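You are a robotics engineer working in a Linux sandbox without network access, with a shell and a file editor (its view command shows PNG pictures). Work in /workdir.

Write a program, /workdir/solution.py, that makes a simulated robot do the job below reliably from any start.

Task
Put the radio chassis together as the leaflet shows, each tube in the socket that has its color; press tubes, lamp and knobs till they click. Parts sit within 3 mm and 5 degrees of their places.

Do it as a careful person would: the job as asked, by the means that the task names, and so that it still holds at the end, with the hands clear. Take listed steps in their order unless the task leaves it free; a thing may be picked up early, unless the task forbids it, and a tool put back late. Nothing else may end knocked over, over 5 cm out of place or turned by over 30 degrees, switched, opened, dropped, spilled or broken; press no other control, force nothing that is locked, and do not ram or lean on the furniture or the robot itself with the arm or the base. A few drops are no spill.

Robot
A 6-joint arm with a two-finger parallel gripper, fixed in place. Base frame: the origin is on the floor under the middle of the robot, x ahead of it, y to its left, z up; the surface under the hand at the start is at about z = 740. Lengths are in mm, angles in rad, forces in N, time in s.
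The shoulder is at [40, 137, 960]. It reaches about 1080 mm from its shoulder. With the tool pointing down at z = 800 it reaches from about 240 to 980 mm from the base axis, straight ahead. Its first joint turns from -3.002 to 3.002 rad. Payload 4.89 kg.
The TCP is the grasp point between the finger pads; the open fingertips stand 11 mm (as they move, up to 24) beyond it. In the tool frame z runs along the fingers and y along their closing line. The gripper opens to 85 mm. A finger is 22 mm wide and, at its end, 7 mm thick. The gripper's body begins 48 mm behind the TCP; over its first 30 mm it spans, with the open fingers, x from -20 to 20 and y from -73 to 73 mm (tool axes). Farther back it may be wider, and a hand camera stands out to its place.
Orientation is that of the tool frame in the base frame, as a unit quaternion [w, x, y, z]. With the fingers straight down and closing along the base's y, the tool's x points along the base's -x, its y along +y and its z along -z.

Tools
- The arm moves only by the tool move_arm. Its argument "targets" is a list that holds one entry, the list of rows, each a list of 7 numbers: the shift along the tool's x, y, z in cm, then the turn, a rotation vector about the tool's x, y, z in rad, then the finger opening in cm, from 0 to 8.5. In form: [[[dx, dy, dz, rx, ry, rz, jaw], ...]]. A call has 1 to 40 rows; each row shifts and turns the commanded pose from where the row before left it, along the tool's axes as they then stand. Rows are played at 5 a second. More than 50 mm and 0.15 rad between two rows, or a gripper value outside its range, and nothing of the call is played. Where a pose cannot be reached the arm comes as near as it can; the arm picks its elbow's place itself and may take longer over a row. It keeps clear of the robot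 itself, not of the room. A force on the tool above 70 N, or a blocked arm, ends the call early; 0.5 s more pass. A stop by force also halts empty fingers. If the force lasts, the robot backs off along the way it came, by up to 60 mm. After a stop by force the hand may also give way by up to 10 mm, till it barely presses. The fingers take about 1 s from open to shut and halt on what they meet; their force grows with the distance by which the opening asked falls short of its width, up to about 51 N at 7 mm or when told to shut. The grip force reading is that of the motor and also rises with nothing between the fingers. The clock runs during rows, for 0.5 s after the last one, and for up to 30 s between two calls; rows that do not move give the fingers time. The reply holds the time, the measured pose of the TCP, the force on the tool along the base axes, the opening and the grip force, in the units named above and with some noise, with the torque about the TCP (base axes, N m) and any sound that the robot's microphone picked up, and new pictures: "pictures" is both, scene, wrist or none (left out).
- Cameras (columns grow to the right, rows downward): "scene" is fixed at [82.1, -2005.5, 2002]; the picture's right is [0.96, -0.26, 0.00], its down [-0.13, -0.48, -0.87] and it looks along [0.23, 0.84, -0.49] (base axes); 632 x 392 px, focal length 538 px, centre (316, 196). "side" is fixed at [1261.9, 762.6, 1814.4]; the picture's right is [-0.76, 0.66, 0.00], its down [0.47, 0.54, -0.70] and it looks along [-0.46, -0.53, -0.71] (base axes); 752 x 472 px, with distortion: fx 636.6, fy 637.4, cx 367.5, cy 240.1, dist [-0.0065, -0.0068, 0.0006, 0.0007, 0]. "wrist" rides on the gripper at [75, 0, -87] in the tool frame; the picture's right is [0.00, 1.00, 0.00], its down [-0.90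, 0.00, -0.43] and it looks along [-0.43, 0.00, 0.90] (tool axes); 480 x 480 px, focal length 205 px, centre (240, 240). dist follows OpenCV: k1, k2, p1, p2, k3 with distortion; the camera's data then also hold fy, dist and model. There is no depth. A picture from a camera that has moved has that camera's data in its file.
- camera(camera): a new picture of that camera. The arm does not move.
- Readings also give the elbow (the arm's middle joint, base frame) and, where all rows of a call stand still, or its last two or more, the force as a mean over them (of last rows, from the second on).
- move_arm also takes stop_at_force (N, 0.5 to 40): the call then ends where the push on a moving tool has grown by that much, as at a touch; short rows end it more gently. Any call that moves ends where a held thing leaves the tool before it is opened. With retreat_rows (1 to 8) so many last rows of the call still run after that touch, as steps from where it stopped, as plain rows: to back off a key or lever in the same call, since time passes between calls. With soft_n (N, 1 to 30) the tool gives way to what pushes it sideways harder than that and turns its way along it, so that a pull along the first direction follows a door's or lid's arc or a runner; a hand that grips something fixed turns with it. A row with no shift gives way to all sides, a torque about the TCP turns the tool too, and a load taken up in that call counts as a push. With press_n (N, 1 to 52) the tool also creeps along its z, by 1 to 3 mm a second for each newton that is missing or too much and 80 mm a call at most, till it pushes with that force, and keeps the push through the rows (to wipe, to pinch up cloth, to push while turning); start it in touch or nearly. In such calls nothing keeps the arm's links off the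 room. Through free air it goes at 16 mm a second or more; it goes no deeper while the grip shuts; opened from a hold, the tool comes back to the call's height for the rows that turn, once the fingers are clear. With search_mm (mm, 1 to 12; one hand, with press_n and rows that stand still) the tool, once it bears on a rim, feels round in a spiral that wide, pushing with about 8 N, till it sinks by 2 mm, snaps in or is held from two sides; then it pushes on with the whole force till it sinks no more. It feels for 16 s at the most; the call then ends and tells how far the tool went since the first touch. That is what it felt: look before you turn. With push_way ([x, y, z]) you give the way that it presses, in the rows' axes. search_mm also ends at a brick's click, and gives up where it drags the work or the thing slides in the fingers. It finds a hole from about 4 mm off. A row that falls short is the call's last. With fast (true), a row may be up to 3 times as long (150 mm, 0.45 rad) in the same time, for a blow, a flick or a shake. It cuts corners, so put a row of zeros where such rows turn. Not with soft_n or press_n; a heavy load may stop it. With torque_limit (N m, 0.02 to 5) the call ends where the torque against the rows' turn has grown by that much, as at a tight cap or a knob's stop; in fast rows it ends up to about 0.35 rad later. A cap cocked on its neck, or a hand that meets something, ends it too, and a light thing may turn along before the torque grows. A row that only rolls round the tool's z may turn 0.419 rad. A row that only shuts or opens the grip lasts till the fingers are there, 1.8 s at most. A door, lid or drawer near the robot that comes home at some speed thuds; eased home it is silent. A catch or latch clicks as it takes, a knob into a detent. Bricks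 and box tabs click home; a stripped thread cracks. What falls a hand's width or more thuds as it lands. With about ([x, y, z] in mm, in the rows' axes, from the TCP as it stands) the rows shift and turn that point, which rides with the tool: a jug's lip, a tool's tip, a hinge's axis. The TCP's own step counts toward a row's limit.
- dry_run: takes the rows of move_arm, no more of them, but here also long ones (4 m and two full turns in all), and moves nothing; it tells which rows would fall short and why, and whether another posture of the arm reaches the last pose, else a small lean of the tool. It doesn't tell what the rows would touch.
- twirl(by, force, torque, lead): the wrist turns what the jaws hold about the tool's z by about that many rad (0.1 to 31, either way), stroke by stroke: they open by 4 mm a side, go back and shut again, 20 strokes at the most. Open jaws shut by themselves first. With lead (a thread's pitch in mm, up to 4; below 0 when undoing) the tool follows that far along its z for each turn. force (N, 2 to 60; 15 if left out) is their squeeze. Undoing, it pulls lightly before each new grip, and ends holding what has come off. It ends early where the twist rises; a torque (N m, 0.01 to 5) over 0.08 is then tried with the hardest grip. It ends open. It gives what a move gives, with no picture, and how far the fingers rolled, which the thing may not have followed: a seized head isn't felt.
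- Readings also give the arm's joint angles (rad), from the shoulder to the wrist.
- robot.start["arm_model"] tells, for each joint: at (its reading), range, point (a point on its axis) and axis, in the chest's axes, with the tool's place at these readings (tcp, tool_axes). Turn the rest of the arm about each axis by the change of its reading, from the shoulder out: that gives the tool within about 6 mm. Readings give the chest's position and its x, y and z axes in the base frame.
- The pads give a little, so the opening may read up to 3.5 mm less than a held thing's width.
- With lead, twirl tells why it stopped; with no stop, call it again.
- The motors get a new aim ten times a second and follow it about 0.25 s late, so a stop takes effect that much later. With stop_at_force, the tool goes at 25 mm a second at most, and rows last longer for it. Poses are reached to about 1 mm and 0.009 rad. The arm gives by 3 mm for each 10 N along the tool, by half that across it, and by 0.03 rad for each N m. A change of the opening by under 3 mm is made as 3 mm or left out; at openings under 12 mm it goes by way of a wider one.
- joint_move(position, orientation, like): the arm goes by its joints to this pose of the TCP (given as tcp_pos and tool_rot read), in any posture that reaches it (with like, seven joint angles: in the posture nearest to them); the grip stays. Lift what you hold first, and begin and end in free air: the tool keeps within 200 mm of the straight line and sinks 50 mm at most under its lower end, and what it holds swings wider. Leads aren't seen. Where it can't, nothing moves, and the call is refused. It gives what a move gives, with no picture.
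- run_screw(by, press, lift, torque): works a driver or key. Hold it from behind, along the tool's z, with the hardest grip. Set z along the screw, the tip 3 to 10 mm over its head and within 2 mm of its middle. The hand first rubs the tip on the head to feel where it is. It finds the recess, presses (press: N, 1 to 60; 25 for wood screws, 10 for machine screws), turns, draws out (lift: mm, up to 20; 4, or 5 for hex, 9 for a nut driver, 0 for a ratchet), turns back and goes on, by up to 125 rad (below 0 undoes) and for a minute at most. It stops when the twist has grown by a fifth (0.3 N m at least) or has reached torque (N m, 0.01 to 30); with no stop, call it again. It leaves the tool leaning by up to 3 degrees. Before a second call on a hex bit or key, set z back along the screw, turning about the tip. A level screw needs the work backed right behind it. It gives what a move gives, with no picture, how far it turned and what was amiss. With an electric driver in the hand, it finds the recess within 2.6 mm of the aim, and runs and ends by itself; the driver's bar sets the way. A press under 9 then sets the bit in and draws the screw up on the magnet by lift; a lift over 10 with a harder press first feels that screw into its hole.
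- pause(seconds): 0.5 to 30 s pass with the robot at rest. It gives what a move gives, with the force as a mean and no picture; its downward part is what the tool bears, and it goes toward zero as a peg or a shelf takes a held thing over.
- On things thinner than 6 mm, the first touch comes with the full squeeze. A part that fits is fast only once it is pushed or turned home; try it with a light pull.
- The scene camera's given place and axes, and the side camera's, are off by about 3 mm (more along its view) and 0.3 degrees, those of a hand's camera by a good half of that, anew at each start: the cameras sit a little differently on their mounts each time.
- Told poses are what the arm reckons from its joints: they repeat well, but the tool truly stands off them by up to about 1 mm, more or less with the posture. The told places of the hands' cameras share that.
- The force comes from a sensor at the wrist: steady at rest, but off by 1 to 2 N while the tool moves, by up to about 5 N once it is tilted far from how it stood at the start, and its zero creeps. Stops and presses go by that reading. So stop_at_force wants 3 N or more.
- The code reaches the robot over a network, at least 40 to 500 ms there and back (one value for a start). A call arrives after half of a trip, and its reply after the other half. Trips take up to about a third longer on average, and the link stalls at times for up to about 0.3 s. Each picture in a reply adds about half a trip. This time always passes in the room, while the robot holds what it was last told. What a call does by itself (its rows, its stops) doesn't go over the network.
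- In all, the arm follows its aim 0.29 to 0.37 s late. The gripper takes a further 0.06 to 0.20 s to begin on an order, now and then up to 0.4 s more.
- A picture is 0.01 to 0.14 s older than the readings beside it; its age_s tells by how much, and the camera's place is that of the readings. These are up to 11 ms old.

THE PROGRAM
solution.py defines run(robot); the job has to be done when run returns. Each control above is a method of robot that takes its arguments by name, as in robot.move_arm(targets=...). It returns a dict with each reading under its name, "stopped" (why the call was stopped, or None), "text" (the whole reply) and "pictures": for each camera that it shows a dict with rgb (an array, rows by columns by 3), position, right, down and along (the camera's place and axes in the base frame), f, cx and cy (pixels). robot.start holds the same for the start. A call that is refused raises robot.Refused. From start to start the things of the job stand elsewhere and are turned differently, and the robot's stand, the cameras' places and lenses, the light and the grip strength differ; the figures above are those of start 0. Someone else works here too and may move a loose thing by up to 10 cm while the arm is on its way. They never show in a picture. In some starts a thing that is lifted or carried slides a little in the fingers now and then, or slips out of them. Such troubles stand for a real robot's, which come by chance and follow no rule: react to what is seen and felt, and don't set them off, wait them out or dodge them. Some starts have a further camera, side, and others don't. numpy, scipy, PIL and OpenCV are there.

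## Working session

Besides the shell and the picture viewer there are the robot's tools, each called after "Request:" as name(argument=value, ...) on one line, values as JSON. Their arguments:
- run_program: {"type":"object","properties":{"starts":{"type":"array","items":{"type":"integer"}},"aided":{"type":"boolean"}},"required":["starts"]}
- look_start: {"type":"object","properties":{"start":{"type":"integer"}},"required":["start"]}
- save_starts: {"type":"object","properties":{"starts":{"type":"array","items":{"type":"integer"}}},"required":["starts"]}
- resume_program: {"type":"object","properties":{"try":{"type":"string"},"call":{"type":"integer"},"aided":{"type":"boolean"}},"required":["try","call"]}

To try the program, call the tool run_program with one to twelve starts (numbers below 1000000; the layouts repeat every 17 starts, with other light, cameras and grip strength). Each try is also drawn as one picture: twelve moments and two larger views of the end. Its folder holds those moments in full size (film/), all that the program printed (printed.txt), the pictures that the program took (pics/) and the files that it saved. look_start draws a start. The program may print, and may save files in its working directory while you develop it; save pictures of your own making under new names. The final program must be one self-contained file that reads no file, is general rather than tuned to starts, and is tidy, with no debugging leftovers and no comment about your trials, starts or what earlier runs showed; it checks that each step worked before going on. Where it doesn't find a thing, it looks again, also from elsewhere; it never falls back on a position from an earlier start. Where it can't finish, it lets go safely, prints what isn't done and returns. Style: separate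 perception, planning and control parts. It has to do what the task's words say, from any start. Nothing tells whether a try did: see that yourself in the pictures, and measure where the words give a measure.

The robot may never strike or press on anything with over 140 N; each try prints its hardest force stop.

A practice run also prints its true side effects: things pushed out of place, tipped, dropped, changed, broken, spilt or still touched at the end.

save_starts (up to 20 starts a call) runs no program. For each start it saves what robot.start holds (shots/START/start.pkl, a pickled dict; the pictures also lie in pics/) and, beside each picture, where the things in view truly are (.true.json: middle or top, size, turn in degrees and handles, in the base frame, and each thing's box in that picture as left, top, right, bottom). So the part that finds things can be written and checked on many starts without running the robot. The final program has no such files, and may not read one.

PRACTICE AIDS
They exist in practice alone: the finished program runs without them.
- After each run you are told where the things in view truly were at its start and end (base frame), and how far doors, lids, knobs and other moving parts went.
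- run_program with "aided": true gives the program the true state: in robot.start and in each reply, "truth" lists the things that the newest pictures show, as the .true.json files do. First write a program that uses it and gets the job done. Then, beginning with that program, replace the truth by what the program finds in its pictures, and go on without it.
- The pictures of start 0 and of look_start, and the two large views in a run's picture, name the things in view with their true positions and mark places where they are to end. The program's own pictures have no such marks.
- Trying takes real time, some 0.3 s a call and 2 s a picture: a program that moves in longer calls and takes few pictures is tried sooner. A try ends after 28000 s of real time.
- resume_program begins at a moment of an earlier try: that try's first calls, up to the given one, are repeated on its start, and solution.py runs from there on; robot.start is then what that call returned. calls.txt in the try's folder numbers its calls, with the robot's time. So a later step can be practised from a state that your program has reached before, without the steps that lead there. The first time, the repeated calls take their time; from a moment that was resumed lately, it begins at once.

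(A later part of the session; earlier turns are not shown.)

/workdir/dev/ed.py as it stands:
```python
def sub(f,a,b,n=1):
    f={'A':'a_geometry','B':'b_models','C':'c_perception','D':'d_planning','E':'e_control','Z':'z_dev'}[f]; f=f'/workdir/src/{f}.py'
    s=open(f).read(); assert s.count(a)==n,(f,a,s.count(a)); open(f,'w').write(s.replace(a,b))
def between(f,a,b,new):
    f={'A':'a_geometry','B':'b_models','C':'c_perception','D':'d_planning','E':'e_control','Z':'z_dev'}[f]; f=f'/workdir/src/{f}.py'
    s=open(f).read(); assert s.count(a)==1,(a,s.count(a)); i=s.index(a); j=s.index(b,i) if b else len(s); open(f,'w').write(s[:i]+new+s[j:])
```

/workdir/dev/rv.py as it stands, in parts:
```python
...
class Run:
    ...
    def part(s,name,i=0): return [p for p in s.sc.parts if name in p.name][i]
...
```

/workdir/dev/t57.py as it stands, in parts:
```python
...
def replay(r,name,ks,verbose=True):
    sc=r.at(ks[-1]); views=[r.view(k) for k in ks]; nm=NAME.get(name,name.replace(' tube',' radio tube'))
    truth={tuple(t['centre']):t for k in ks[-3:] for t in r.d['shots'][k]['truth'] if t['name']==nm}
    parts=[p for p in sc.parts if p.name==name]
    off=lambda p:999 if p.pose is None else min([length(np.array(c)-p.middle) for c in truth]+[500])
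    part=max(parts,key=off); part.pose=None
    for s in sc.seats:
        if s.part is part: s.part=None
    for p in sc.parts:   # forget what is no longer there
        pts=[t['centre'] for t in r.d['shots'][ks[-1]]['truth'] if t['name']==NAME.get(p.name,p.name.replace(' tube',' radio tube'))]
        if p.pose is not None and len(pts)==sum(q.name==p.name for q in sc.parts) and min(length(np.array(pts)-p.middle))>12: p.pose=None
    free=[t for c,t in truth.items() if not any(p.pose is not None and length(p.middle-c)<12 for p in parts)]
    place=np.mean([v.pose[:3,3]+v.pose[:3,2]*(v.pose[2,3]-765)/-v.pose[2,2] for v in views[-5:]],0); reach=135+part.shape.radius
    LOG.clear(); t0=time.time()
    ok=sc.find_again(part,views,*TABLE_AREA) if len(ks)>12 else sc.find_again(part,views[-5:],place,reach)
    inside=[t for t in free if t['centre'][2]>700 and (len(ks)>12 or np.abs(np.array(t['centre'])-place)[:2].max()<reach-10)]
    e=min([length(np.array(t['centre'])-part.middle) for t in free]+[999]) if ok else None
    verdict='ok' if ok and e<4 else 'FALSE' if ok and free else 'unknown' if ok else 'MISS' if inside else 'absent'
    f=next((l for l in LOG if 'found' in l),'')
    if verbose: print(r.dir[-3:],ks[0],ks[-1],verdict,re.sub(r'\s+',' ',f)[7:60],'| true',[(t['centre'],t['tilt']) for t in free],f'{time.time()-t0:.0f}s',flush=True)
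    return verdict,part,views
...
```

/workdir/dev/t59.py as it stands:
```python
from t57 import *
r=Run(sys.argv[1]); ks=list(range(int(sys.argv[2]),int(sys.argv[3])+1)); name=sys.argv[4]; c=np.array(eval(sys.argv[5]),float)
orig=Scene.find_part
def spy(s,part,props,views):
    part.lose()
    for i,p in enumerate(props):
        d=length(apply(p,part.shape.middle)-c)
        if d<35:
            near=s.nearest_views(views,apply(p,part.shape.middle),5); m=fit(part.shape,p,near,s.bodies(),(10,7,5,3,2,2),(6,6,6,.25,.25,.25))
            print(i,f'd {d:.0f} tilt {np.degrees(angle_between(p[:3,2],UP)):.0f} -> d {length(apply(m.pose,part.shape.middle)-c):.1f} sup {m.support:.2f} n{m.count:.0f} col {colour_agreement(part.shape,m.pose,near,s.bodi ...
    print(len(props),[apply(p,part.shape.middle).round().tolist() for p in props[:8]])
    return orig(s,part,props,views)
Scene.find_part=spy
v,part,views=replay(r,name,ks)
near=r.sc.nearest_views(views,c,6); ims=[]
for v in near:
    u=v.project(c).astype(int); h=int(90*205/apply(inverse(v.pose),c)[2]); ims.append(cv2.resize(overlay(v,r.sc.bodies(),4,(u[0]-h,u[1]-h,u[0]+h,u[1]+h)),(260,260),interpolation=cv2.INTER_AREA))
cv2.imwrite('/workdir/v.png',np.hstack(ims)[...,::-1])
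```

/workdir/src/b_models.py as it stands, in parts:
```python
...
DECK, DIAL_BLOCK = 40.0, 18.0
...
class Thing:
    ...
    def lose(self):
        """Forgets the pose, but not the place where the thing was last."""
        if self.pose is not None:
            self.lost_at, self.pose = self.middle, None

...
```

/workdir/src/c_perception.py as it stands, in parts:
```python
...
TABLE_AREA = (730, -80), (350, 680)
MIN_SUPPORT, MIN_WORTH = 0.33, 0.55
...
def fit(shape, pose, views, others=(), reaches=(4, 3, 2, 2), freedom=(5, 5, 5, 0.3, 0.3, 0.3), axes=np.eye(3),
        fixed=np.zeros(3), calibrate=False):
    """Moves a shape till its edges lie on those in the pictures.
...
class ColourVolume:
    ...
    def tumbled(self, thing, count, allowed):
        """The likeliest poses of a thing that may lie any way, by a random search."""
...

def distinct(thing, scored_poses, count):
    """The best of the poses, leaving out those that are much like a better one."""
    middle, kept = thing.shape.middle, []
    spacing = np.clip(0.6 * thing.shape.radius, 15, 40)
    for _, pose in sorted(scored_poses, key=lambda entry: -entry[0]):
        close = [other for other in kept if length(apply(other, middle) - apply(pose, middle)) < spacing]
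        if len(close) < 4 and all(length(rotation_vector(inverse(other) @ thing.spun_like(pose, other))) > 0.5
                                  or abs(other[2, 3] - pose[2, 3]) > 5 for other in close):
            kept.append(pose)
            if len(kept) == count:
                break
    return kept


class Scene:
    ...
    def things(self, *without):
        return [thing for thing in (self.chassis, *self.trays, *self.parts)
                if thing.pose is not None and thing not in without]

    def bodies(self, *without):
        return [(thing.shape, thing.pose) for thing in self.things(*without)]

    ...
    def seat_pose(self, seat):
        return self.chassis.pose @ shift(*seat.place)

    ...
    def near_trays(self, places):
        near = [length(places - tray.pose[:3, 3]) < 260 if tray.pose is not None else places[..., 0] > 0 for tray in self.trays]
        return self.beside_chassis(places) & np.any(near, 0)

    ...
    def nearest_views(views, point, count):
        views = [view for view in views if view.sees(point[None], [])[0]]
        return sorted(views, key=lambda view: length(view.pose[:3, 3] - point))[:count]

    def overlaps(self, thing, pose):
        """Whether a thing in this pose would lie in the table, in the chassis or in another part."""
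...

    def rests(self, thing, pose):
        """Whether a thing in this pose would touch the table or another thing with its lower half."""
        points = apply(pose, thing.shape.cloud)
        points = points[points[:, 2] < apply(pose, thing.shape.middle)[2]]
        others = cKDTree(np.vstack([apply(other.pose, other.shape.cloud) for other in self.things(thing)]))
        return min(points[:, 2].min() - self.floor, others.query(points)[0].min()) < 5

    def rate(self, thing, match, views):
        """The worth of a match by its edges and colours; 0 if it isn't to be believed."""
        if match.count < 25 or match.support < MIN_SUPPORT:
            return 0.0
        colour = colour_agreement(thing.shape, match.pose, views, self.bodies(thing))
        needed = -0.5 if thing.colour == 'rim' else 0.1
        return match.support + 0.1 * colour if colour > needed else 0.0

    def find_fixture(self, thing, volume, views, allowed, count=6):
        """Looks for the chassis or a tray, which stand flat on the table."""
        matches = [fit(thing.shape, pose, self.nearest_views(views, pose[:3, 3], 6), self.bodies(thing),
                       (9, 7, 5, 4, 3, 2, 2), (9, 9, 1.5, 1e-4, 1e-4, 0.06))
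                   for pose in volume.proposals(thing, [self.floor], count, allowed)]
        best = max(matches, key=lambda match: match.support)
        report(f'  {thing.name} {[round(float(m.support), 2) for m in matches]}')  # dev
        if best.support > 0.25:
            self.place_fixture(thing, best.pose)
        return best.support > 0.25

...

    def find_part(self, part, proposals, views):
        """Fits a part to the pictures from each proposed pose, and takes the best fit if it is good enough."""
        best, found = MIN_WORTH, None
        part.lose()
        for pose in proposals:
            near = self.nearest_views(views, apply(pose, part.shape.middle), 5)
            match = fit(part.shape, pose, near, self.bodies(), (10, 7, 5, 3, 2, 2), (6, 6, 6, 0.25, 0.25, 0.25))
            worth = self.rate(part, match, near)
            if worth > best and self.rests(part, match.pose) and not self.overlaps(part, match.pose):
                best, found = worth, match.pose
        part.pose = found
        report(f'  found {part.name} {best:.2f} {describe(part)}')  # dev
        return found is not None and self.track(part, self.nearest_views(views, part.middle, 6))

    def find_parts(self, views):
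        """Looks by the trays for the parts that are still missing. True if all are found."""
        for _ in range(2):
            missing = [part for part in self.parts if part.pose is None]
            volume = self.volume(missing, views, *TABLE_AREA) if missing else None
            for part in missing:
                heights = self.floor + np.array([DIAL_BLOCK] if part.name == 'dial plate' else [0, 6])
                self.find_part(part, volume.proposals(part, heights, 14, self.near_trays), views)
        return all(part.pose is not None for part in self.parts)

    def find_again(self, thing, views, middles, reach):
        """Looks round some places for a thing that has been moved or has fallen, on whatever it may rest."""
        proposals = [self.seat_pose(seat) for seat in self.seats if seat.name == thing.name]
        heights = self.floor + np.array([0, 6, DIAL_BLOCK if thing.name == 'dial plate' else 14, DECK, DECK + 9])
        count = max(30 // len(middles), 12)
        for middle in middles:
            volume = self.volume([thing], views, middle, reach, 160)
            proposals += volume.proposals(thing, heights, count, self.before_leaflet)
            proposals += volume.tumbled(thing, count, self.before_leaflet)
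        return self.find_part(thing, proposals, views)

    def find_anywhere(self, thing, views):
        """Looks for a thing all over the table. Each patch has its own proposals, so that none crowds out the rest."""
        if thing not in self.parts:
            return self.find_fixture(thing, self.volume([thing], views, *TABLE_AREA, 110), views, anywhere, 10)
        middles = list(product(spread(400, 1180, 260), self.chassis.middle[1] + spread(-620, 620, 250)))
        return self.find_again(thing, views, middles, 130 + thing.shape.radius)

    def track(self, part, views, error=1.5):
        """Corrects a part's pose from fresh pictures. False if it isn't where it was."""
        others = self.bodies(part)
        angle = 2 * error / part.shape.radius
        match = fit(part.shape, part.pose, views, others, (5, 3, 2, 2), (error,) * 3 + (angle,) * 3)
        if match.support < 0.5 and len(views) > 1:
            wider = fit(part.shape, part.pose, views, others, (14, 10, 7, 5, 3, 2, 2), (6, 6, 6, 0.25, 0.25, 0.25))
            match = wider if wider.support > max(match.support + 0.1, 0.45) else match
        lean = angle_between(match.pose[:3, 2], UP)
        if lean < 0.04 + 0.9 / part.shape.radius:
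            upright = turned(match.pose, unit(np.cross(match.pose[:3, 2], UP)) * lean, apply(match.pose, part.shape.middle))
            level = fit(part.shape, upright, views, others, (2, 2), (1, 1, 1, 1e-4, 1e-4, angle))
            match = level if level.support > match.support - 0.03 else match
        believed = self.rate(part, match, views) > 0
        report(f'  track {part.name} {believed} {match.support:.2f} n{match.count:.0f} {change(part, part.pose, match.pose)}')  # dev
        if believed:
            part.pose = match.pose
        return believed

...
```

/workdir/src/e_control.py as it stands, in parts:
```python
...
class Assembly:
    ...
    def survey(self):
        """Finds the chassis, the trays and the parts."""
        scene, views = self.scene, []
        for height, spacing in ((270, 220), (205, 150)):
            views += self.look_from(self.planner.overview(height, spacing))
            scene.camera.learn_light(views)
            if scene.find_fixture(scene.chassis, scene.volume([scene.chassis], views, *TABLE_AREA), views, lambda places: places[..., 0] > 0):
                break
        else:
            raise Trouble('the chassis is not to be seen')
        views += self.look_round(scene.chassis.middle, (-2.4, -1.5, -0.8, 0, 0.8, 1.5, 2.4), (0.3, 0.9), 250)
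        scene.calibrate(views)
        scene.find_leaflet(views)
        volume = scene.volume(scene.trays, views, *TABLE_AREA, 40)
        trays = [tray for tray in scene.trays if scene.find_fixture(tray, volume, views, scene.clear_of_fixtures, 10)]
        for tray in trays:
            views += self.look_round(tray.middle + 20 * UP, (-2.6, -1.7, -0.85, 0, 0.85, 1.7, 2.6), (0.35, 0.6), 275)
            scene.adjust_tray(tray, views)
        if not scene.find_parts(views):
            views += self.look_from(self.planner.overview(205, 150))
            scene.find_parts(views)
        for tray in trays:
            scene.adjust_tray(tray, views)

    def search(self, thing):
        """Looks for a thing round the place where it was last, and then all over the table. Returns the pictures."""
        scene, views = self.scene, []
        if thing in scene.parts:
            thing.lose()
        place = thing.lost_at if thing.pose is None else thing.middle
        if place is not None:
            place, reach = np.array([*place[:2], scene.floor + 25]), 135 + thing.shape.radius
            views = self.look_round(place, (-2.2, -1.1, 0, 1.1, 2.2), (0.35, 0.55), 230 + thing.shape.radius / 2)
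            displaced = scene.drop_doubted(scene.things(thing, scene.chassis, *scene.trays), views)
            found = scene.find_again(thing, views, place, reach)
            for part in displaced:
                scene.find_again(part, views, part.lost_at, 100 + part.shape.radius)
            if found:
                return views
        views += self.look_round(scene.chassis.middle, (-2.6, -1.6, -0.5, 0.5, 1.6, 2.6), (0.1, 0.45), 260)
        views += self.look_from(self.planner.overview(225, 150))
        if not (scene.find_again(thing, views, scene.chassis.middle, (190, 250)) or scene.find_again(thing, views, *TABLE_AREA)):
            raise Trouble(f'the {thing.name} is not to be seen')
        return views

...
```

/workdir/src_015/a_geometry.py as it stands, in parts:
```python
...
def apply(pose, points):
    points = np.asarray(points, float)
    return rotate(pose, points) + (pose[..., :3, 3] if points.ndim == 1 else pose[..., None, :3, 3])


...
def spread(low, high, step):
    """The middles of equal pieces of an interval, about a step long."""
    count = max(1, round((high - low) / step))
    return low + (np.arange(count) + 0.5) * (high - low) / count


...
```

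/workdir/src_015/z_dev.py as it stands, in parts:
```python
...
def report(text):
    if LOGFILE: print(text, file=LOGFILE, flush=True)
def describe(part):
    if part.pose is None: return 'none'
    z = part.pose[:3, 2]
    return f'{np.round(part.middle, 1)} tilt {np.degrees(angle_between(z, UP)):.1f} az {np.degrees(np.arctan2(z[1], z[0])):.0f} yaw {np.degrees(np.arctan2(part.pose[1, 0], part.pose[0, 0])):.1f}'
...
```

```bash
cd /workdir/dev && python - <<'E'
from ed import *
between('C','    def rests(self','    def rate(self','''    def floats(self, thing, pose):
        """Whether a thing in this pose would hang in the air, over the trays' height and touching nothing."""
        points = apply(pose, thing.shape.cloud)
        others = cKDTree(np.vstack([apply(other.pose, other.shape.cloud) for other in self.things(thing)]))
        return points[:, 2].min() > self.floor + DIAL_BLOCK + 3 and others.query(points)[0].min() > 5

''')
sub('C',"self.rests(part, match.pose) and not self.overlaps(part, match.pose):","not self.floats(part, match.pose) and not self.overlaps(part, match.pose):")
between('C','    def find_again(self','    def track(self','''    def find_again(self, thing, views, middles, reach):
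        """Looks round some places for a thing that has been moved or has fallen, on whatever it may rest."""
        if thing not in self.parts:
            return self.find_fixture(thing, self.volume([thing], views, middles[0], reach), views, anywhere)
        proposals = [self.seat_pose(seat) for seat in self.seats if seat.name == thing.name]
        heights = self.floor + np.array([0, 6, DIAL_BLOCK if thing.name == 'dial plate' else 14, DECK, DECK + 9])
        count = max(30 // len(middles), 10)
        for middle in middles:
            volume = self.volume([thing], views, middle, reach, 160)
            proposals += volume.proposals(thing, heights, count, self.before_leaflet)
            proposals += volume.tumbled(thing, count, self.before_leaflet)
        return self.find_part(thing, proposals, views)

    def find_anywhere(self, thing, views):
        """Looks all over the table; for a part patch by patch, so that no look-alike crowds it out."""
        if thing not in self.parts:
            return self.find_again(thing, views, TABLE_AREA[:1], TABLE_AREA[1])
        patches = list(product(spread(400, 1180, 260), self.chassis.middle[1] + spread(-620, 620, 250)))
        return self.find_again(thing, views, patches, 130 + thing.shape.radius)

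''')
sub('C','''def distinct(thing, scored_poses, count):''','''def anywhere(places):
    return np.ones(places.shape[:-1], bool)


def distinct(thing, scored_poses, count):''')
sub('C',"def find_fixture(self, thing, volume, views, allowed, count=6):","def find_fixture(self, thing, volume, views, allowed):")
sub('C',"volume.proposals(thing, [self.floor], count, allowed)]","volume.proposals(thing, [self.floor], 10, allowed)]")
sub('C',"if tray.pose is not None else places[..., 0] > 0 for tray","if tray.pose is not None else anywhere(places) for tray")
sub('E',"if scene.find_fixture(scene.chassis, scene.volume([scene.chassis], views, *TABLE_AREA), views, lambda places: places[..., 0] > 0):","if scene.find_anywhere(scene.chassis, views):")
sub('E',"scene.clear_of_fixtures, 10)]","scene.clear_of_fixtures)]")
sub('E',"scene.find_again(thing, views, place, reach)","scene.find_again(thing, views, [place], reach)")
sub('E',"scene.find_again(part, views, part.lost_at,","scene.find_again(part, views, [part.lost_at],")
sub('E',"if not (scene.find_again(thing, views, scene.chassis.middle, (190, 250)) or scene.find_again(thing, views, *TABLE_AREA)):","if not scene.find_anywhere(thing, views):")
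s=open('t57.py').read().replace("sc.find_again(part,views,*TABLE_AREA) if len(ks)>12 else sc.find_again(part,views[-5:],place,reach)","sc.find_anywhere(part,views) if len(ks)>12 else sc.find_again(part,views[-5:],[place],reach)"); open('t57.py','w').write(s)
E
export OMP_NUM_THREADS=1 OPENBLAS_NUM_THREADS=1; (python t57.py 015_start324,015_start337 > o0.txt 2>&1 &  python t57.py 015_start333,015_start329 > o1.txt 2>&1; wait); cat o0.txt o1.txt | grep -v " ok " | cut -c1-190; cat o0.txt o1.txt | grep -c " ok "
```

```text
324 158 162 absent red tube 0.55 none | true [([1061.0, 345.0, 755.0], 88)] 2s
324 223 227 absent shield 0.55 none | true [([532.0, 303.0, 760.0], 90)] 3s
324 223 253 FALSE shield 0.59 [ 651.2 -775.1 779. ] tilt 68.2 az -87 ya | true [([532.0, 303.0, 760.0], 90)] 34s
324 223 258 FALSE shield 0.59 [ 651.2 -775.1 779. ] tilt 68.2 az -87 ya | true [([532.0, 303.0, 760.0], 90)] 35s
324 264 268 MISS shield 0.55 none | true [([532.0, 303.0, 760.0], 90), ([647.0, 6.0, 765.0], 78)] 3s
324 264 294 FALSE shield 0.83 [1091.9 -328. 785.9] tilt 108.7 az 53 yaw | true [([532.0, 303.0, 760.0], 90), ([647.0, 6.0, 765.0], 78)] 31s
324 330 334 absent shield 0.55 none | true [([532.0, 303.0, 760.0], 90)] 2s
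324 337 341 MISS shield 0.55 none | true [([532.0, 303.0, 760.0], 90)] 2s
324 337 367 MISS shield 0.78 [1150.8 -646.2 779.6] tilt 99.7 az 87 yaw | true [([532.0, 303.0, 760.0], 90)] 31s
324 390 394 absent speaker 0.55 none | true [([633.0, -334.0, 779.0], 73)] 6s
337 33 37 absent capacitor 0.55 none | true [([937.0, 164.0, 751.0], 90)] 2s
337 33 37 absent green tube 0.55 none | true [([1029.0, 137.0, 753.0], 89)] 2s
337 129 133 absent green tube 0.55 none | true [([1080.0, 144.0, 753.0], 89)] 2s
337 167 173 absent coil can 0.55 none | true [([795.0, -71.0, 803.0], 86)] 3s
337 281 285 unknown small knob 0.99 [ 601.6 -327.5 754.2] tilt 179.5 az 4 | true [] 3s
337 298 302 unknown large knob 0.98 [ 636.2 -223.5 748. ] tilt 179.7 az 8 | true [] 3s
333 72 76 absent shield 0.55 none | true [([579.0, 100.0, 772.0], 11)] 3s
333 93 97 MISS white tube 0.55 none | true [([744.0, -16.0, 855.0], 0)] 4s
333 93 123 MISS white tube 0.55 none | true [([744.0, -16.0, 855.0], 0)] 38s
333 93 128 MISS white tube 0.55 none | true [([744.0, -16.0, 855.0], 0)] 40s
333 93 154 MISS white tube 0.55 none | true [([744.0, -16.0, 855.0], 0)] 53s
333 213 217 absent white tube 0.55 none | true [([608.0, 83.0, 758.0], 90)] 3s
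333 244 248 absent white tube 0.55 none | true [([608.0, 83.0, 758.0], 90)] 3s
333 291 321 FALSE shield 0.72 [ 919. -705.3 775.8] tilt 96.2 az 67 yaw  | true [([548.0, 56.0, 760.0], 90)] 29s
333 291 328 FALSE shield 0.72 [ 919. -705.3 775.8] tilt 96.2 az 67 yaw  | true [([548.0, 56.0, 760.0], 90)] 31s
333 422 426 unknown small knob 0.91 [ 584.3 -325.2 758.7] tilt 87.8 az 10 | true [] 2s
333 422 433 unknown small knob 0.92 [ 584.3 -324.8 758.9] tilt 87.6 az 9  | true [] 2s
329 33 37 absent shield 0.55 none | true [([-146.0, 391.0, 20.0], 90)] 2s
329 118 122 absent white tube 0.55 none | true [([945.0, 446.0, 758.0], 84)] 3s
329 203 207 absent red tube 0.55 none | true [([852.0, 190.0, 755.0], 88)] 3s
329 275 279 absent shield 0.55 none | true [([-146.0, 391.0, 20.0], 90)] 3s
329 275 305 absent shield 0.55 none | true [([-146.0, 391.0, 20.0], 90)] 31s
329 308 312 absent shield 0.55 none | true [([-146.0, 391.0, 20.0], 90)] 2s
329 308 338 absent shield 0.55 none | true [([-146.0, 391.0, 20.0], 90)] 31s
329 341 345 absent shield 0.55 none | true [([-146.0, 391.0, 20.0], 90)] 3s
329 341 371 absent shield 0.55 none | true [([-146.0, 391.0, 20.0], 90)] 30s
329 372 376 absent shield 0.55 none | true [([-146.0, 391.0, 20.0], 90)] 2s
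329 440 444 unknown small knob 0.67 [ 784.8 -202.1 751.5] tilt 86.0 az -7 | true [] 2s
329 456 463 absent small knob 0.57 [ 790.3 -323.5 759. ] tilt 109.3 az 1 | true [] 2s
69
```

```bash
cd /workdir/dev && export OMP_NUM_THREADS=1 OPENBLAS_NUM_THREADS=1; (python t59.py 015_start324 264 294 shield "(1092,-328,786)" | tail -n 6; cp ../v.png ../m0.png; python t59.py 015_start324 337 341 shield "(532,303,760)"; cp ../v.png ../m1.png;  python t59.py 015_start324 264 268 shield "(647,6,765)"; cp ../v.png ../m2.png; python t59.py 015_start333 291 321 shield "(919,-705,776)" | tail -n 6); python -c "
import cv2,numpy as np
I=[cv2.imread('/workdir/'+n+'.png') for n in ('m0','m1','m2','v')]; I=[np.pad(i,((0,0),(0,1560-i.shape[1]),(0,0))) for i in I]; cv2.imwrite('/workdir/v.png',np.vstack(I))"
```

```text
226 d 13 tilt 90 -> d 13.9 sup 0.11 n175 col 0.32 overl False
231 d 18 tilt 90 -> d 22.0 sup 0.18 n269 col 1.20 overl False
233 d 0 tilt 111 -> d 0.1 sup 0.75 n70 col 0.81 overl False
237 d 7 tilt 109 -> d 8.8 sup 0.27 n106 col 0.29 overl False
302 [[792.0, -169.0, 811.0], [803.0, -49.0, 811.0], [652.0, -778.0, 768.0], [657.0, -788.0, 762.0], [592.0, -753.0, 802.0], [587.0, -720.0, 811.0], [649.0, -785.0, 768.0], [602.0, -745.0, 811.0]]
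324 264 294 FALSE shield 0.83 [1091.9 -328. 785.9] tilt 108.7 az 53 yaw | true [([532.0, 303.0, 760.0], 90), ([647.0, 6.0, 765.0], 78)] 31s
2 d 8 tilt 90 -> d 1.0 sup 0.50 n414 col 0.28 overl False
3 d 7 tilt 90 -> d 0.9 sup 0.51 n410 col 0.35 overl False
4 d 6 tilt 90 -> d 1.0 sup 0.51 n413 col 0.31 overl False
5 d 8 tilt 90 -> d 1.5 sup 0.49 n419 col 0.28 overl False
6 d 24 tilt 90 -> d 21.7 sup 0.07 n449 col -0.20 overl False
8 d 23 tilt 12 -> d 21.9 sup 0.15 n482 col -0.19 overl False
10 d 26 tilt 90 -> d 26.5 sup 0.17 n460 col -0.02 overl True
11 d 18 tilt 90 -> d 20.5 sup 0.10 n412 col -0.03 overl False
12 d 33 tilt 90 -> d 35.9 sup 0.05 n484 col -0.24 overl False
19 d 26 tilt 90 -> d 26.4 sup 0.08 n473 col -0.21 overl False
23 d 32 tilt 12 -> d 32.3 sup 0.11 n377 col -0.27 overl False
31 d 26 tilt 12 -> d 25.0 sup 0.07 n476 col -0.25 overl False
56 d 5 tilt 85 -> d 1.1 sup 0.51 n412 col 0.35 overl False
60 d 16 tilt 53 -> d 21.0 sup 0.13 n497 col 0.09 overl False
62 [[792.0, -169.0, 811.0], [803.0, -49.0, 811.0], [527.0, 297.0, 762.0], [527.0, 300.0, 762.0], [527.0, 305.0, 762.0], [532.0, 302.0, 768.0], [534.0, 280.0, 762.0], [694.0, 395.0, 824.0]]
324 337 341 MISS shield 0.55 none | true [([532.0, 303.0, 760.0], 90)] 3s
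13 d 8 tilt 90 -> d 6.1 sup 0.17 n440 col 0.30 overl False
20 d 10 tilt 90 -> d 11.1 sup 0.34 n432 col 0.24 overl False
22 d 8 tilt 90 -> d 6.7 sup 0.33 n397 col 0.33 overl False
31 d 15 tilt 90 -> d 3.0 sup 0.48 n379 col 0.52 overl False
62 [[792.0, -169.0, 811.0], [803.0, -49.0, 811.0], [939.0, -25.0, 762.0], [941.0, 10.0, 768.0], [941.0, 23.0, 762.0], [929.0, 20.0, 776.0], [934.0, 0.0, 776.0], [929.0, -25.0, 768.0]]
324 264 268 MISS shield 0.55 none | true [([532.0, 303.0, 760.0], 90), ([647.0, 6.0, 765.0], 78)] 3s
216 d 27 tilt 95 -> d 25.7 sup 0.30 n67 col 0.57 overl False
217 d 21 tilt 121 -> d 21.1 sup 0.08 n75 col 0.71 overl False
218 d 9 tilt 111 -> d 6.0 sup 0.42 n70 col 0.30 overl False
221 d 33 tilt 116 -> d 33.6 sup 0.21 n96 col 0.04 overl False
302 [[826.0, -70.0, 810.0], [819.0, 50.0, 810.0], [622.0, -685.0, 776.0], [622.0, -672.0, 811.0], [622.0, -675.0, 802.0], [619.0, -690.0, 802.0], [602.0, -692.0, 811.0], [617.0, -675.0, 802.0]]
333 291 321 FALSE shield 0.72 [ 919. -705.3 775.8] tilt 96.2 az 67 yaw  | true [([548.0, 56.0, 760.0], 90)] 29s
```

View /workdir/v.png

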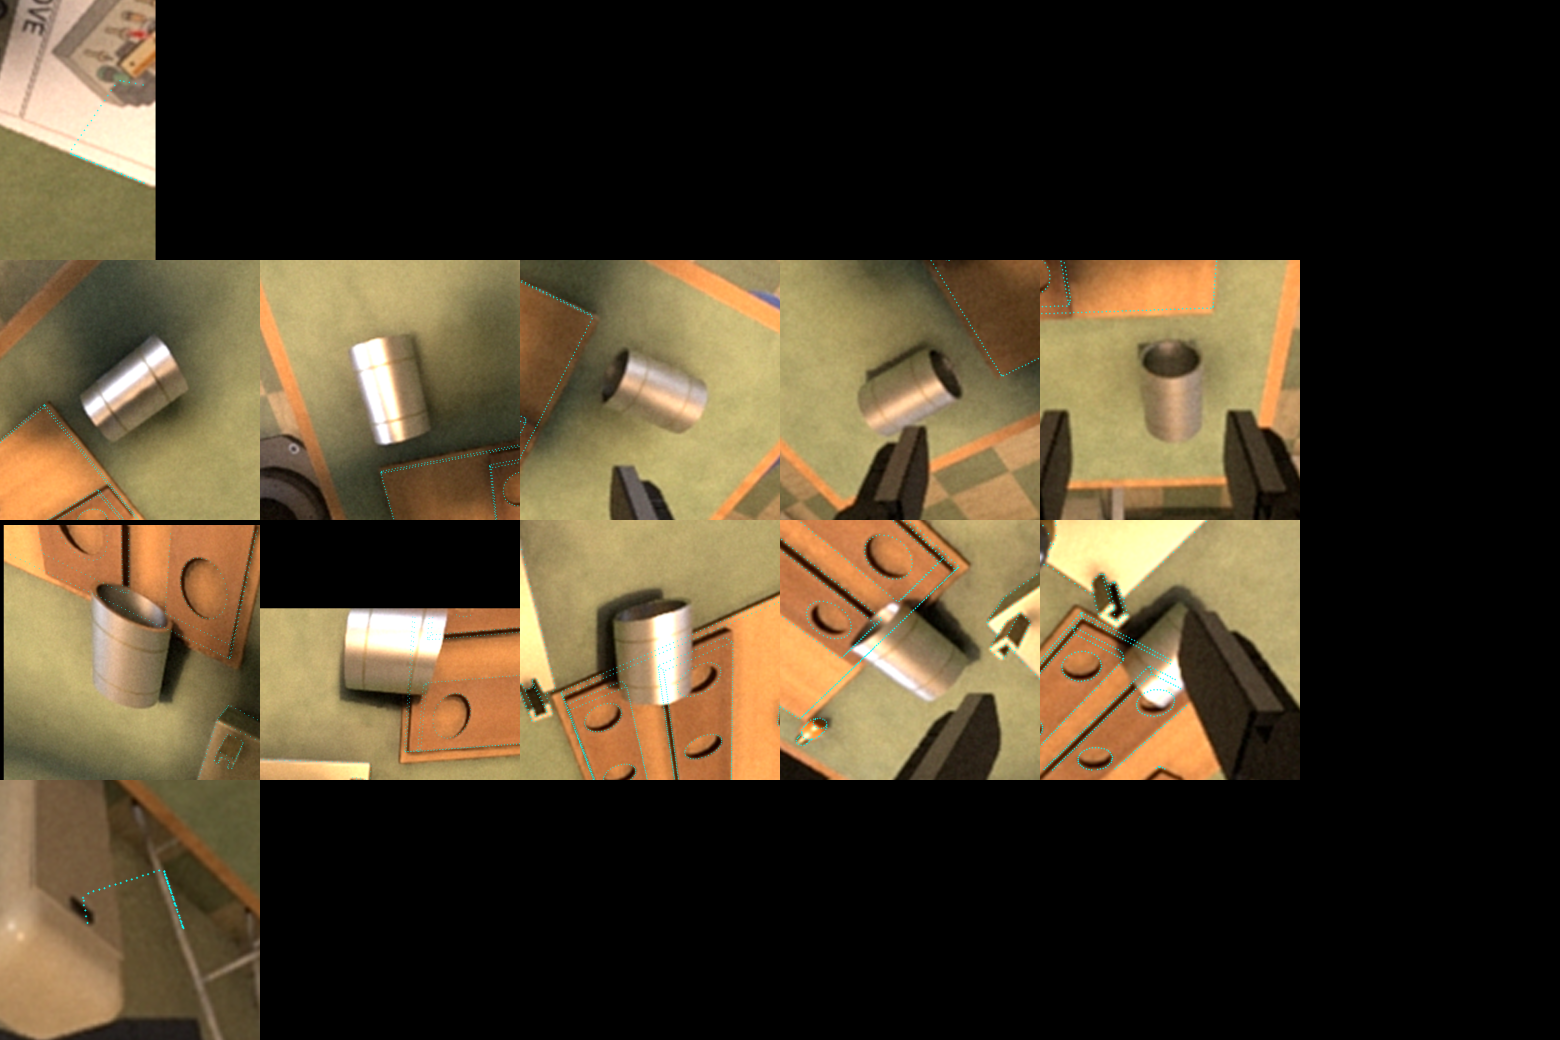

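```bash
cd /workdir/dev && python - <<'E'
from ed import *
between('C','    def find_part(self','    def find_parts(self','''    def find_part(self, part, proposals, views):
        """Fits a part to the pictures from each proposed pose, and takes the best fit if it is good enough.

        A fit to few pictures has to be better. One of bright metal may be worse, as its outline is faint.
        """
        best, found = MIN_WORTH - 0.1 * (part.colour == 'rim'), None
        part.lose()
        for pose in proposals:
            near = self.nearest_views(views, apply(pose, part.shape.middle), 5)
            match = fit(part.shape, pose, near, self.bodies(), (10, 7, 5, 3, 2, 2), (6, 6, 6, 0.25, 0.25, 0.25))
            worth = self.rate(part, match, near) - (0.6, 0.45, 0.15, 0.05, 0, 0)[len(near)]
            if worth > best and not self.floats(part, match.pose) and not self.overlaps(part, match.pose):
                best, found = worth, match.pose
        part.pose = found
        report(f'  found {part.name} {best:.2f} {describe(part)}')  # dev
        return found is not None and self.track(part, self.nearest_views(views, part.middle, 6))

''')
E
export OMP_NUM_THREADS=1 OPENBLAS_NUM_THREADS=1; (python t57.py 015_start324,015_start337 shield,green,red,capa > o0.txt 2>&1 &  python t57.py 015_start333,015_start329 shield,red,knob > o1.txt 2>&1; wait); cat o0.txt o1.txt | cut -c1-170
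```

```text
324 33 37 ok capacitor 0.87 [765. -45. 814.8] tilt 0.4 az -120 yaw | true [([765.0, -45.0, 813.0], 0)] 3s
324 145 149 ok green tube 0.71 [658.4 35.3 766.9] tilt 93.4 az -151  | true [([658.0, 36.0, 766.0], 92)] 2s
324 158 162 absent red tube 0.55 none | true [([1061.0, 345.0, 755.0], 88)] 2s
324 158 188 ok red tube 0.74 [1063.4 343.6 754.4] tilt 90.3 az 84 ya | true [([1061.0, 345.0, 755.0], 88)] 33s
324 223 227 absent shield 0.45 none | true [([532.0, 303.0, 760.0], 90)] 3s
324 223 253 ok shield 0.54 [532.2 303. 760.3] tilt 89.3 az 92 yaw -1 | true [([532.0, 303.0, 760.0], 90)] 33s
324 223 258 ok shield 0.52 [532.4 303.4 759.9] tilt 88.4 az 91 yaw 5 | true [([532.0, 303.0, 760.0], 90)] 34s
324 264 268 ok shield 0.53 [648.6 5.5 767.5] tilt 80.1 az 81 yaw 87. | true [([532.0, 303.0, 760.0], 90), ([647.0, 6.0, 765.0], 78)] 3s
324 264 294 ok shield 0.62 [647.9 5.9 766.2] tilt 101.5 az -100 yaw  | true [([532.0, 303.0, 760.0], 90), ([647.0, 6.0, 765.0], 78)] 30s
324 330 334 absent shield 0.45 none | true [([532.0, 303.0, 760.0], 90)] 3s
324 337 341 ok shield 0.54 [532.2 302.9 760.9] tilt 89.0 az 92 yaw 7 | true [([532.0, 303.0, 760.0], 90)] 3s
324 337 367 ok shield 0.54 [532.2 302.6 760.9] tilt 90.2 az -88 yaw  | true [([532.0, 303.0, 760.0], 90)] 34s
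337 33 37 absent capacitor 0.55 none | true [([937.0, 164.0, 751.0], 90)] 2s
337 33 37 absent green tube 0.55 none | true [([1029.0, 137.0, 753.0], 89)] 2s
337 33 63 ok capacitor 0.85 [938. 164.5 750.4] tilt 90.6 az 100 ya | true [([937.0, 164.0, 751.0], 90)] 26s
337 129 133 absent green tube 0.55 none | true [([1080.0, 144.0, 753.0], 89)] 2s
337 129 159 ok green tube 0.77 [1081.1 144.8 754.2] tilt 89.7 az -80 | true [([1080.0, 144.0, 753.0], 89)] 30s
337 167 173 ok red tube 0.83 [ 606.7 -146.6 778.4] tilt 0.4 az -58 y | true [([605.0, -147.0, 779.0], 0)] 2s
337 212 216 ok shield 0.86 [537. 122.2 774.9] tilt 0.3 az -118 yaw - | true [([536.0, 122.0, 775.0], 0)] 3s
337 225 229 ok shield 0.85 [618.4 177. 782.6] tilt 179.8 az 79 yaw - | true [([617.0, 176.0, 783.0], 0)] 3s
333 72 76 absent shield 0.45 none | true [([579.0, 100.0, 772.0], 11)] 3s
333 177 181 ok red tube 0.73 [704.8 280.3 768.4] tilt 88.6 az 153 ya | true [([705.0, 280.0, 767.0], 89)] 3s
333 278 282 ok shield 0.71 [784. -0.4 809.8] tilt 0.3 az 171 yaw -93 | true [([784.0, -1.0, 809.0], 0)] 3s
333 291 295 ok shield 0.68 [547.5 56.7 760.6] tilt 89.8 az 61 yaw -2 | true [([548.0, 56.0, 760.0], 90)] 2s
333 291 321 ok shield 0.68 [547.5 56.7 760.6] tilt 89.8 az 61 yaw -2 | true [([548.0, 56.0, 760.0], 90)] 32s
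333 291 328 ok shield 0.68 [547.5 56.7 760.6] tilt 89.8 az 61 yaw -2 | true [([548.0, 56.0, 760.0], 90)] 35s
333 331 335 ok shield 0.61 [547. 56.7 761.1] tilt 91.3 az 60 yaw 149 | true [([548.0, 56.0, 760.0], 90)] 3s
333 388 392 ok small knob 0.92 [ 575.1 -431.2 756.2] tilt 3.6 az 91  | true [([575.0, -431.0, 755.0], 0)] 2s
333 396 402 ok small knob 0.91 [ 629.4 -351.6 755.7] tilt 2.0 az 178 | true [([629.0, -352.0, 755.0], 0)] 2s
333 404 408 ok large knob 0.91 [ 585.6 -249.4 755.9] tilt 3.4 az 99  | true [([585.0, -249.0, 755.0], 0)] 2s
333 422 426 unknown small knob 0.91 [ 584.3 -325.2 758.7] tilt 87.8 az 10 | true [] 2s
333 422 433 unknown small knob 0.87 [ 584.3 -324.8 758.9] tilt 87.6 az 9  | true [] 2s
329 33 37 absent shield 0.45 none | true [([-146.0, 391.0, 20.0], 90)] 2s
329 203 207 absent red tube 0.55 none | true [([852.0, 190.0, 755.0], 88)] 3s
329 203 233 ok red tube 0.75 [852.9 190.3 755.3] tilt 87.9 az 84 yaw | true [([852.0, 190.0, 755.0], 88)] 31s
329 265 269 ok shield 0.73 [833.7 29. 809.8] tilt 0.1 az -44 yaw 2.1 | true [([833.0, 29.0, 809.0], 0), ([-146.0, 391.0, 20.0], 90)] 3s
329 275 279 absent shield 0.45 none | true [([-146.0, 391.0, 20.0], 90)] 2s
329 275 305 absent shield 0.45 none | true [([-146.0, 391.0, 20.0], 90)] 29s
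329 308 312 absent shield 0.45 none | true [([-146.0, 391.0, 20.0], 90)] 2s
329 308 338 absent shield 0.45 none | true [([-146.0, 391.0, 20.0], 90)] 33s
329 341 345 absent shield 0.45 none | true [([-146.0, 391.0, 20.0], 90)] 3s
329 341 371 absent shield 0.45 none | true [([-146.0, 391.0, 20.0], 90)] 31s
329 372 376 absent shield 0.45 none | true [([-146.0, 391.0, 20.0], 90)] 3s
329 440 444 unknown small knob 0.67 [ 784.8 -202.1 751.5] tilt 86.0 az -7 | true [] 2s
329 456 463 absent small knob 0.55 none | true [] 2s
329 469 473 ok large knob 0.96 [ 630.7 -376.9 755.1] tilt 3.1 az 18  | true [([631.0, -377.0, 755.0], 0)] 2s
329 493 497 ok small knob 0.89 [ 694.8 -249.8 757. ] tilt 89.4 az 12 | true [([695.0, -250.0, 758.0], 90)] 2s
```

```bash
cd /workdir; ls; ls dev; wc -l src/*.py; cat build.py
```

```text
build.py
dev
m0.png
m1.png
m2.png
pics
runs
shots
solution.py
src
src_014
src_015
start0
summ.py
v.png
v2.png
base.py
cal.pkl
cand0.pkl
cand1.pkl
chassis.json
chassis2.json
colours.pkl
crops.py
dev_err.pkl
dl.py
dry_sets.pkl
ed.py
geo.py
held.pkl
held.py
held2.pkl
hv.py
labels.pkl
lg.py
lib.py
m2.py
m3.py
m4.py
m_chassis.py
m_parts.py
meas.py
mk_held.py
mk_held2.py
mont.py
o0.txt
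o1.txt
o2.txt
plot.py
r0.pkl
r1.pkl
rv.py
scenes0.pkl
scenes1.pkl
sel.pkl
sm.py
sv.py
t1.py
t10.py
t11.py
t12.py
t13.py
t14.py
t15.py
t16.py
t17.py
t18.py
t19.py
t2.py
t20.py
t21.py
t22.py
t3.py
t30.py
t31.py
t32.py
t33.py
t34.py
t35.py
t36.py
t4.py
t40.py
t41.py
t42.py
t43.py
t44.py
t45.py
t46.py
t47.py
t48.py
t49.py
t5.py
t50.py
t51.py
t52.py
t53.py
t54.py
t55.py
t56.py
t57.py
t58.py
t59.py
t6.py
t7.py
t8.py
t9.py
   287 src/a_geometry.py
   323 src/b_models.py
   638 src/c_perception.py
   343 src/d_planning.py
   423 src/e_control.py
    61 src/z_dev.py
  2075 total
"""build.py [final | drops[prob] | name,name,...]: joins src/ into solution.py"""
import glob,sys
final=sys.argv[1:]==['final']
parts=[open(f).read().strip('\n') for f in sorted(glob.glob('/workdir/src/[a-z]_*.py')) if not(final and 'z_dev' in f)]
text='\n\n\n'.join(parts)+'\n'
if final: text=''.join(l for l in text.splitlines(True) if not l.rstrip().endswith('# dev'))
elif sys.argv[1:] and sys.argv[1].startswith('drops'): text+=f'DROPS = {sys.argv[1][5:] or 1}\n'
elif sys.argv[1:]: text+=f'ONLY = {sys.argv[1].split(",")!r}\n'
compile(text,'solution.py','exec'); open('/workdir/solution.py','w').write(text); print(len(text.splitlines()),'lines')
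```

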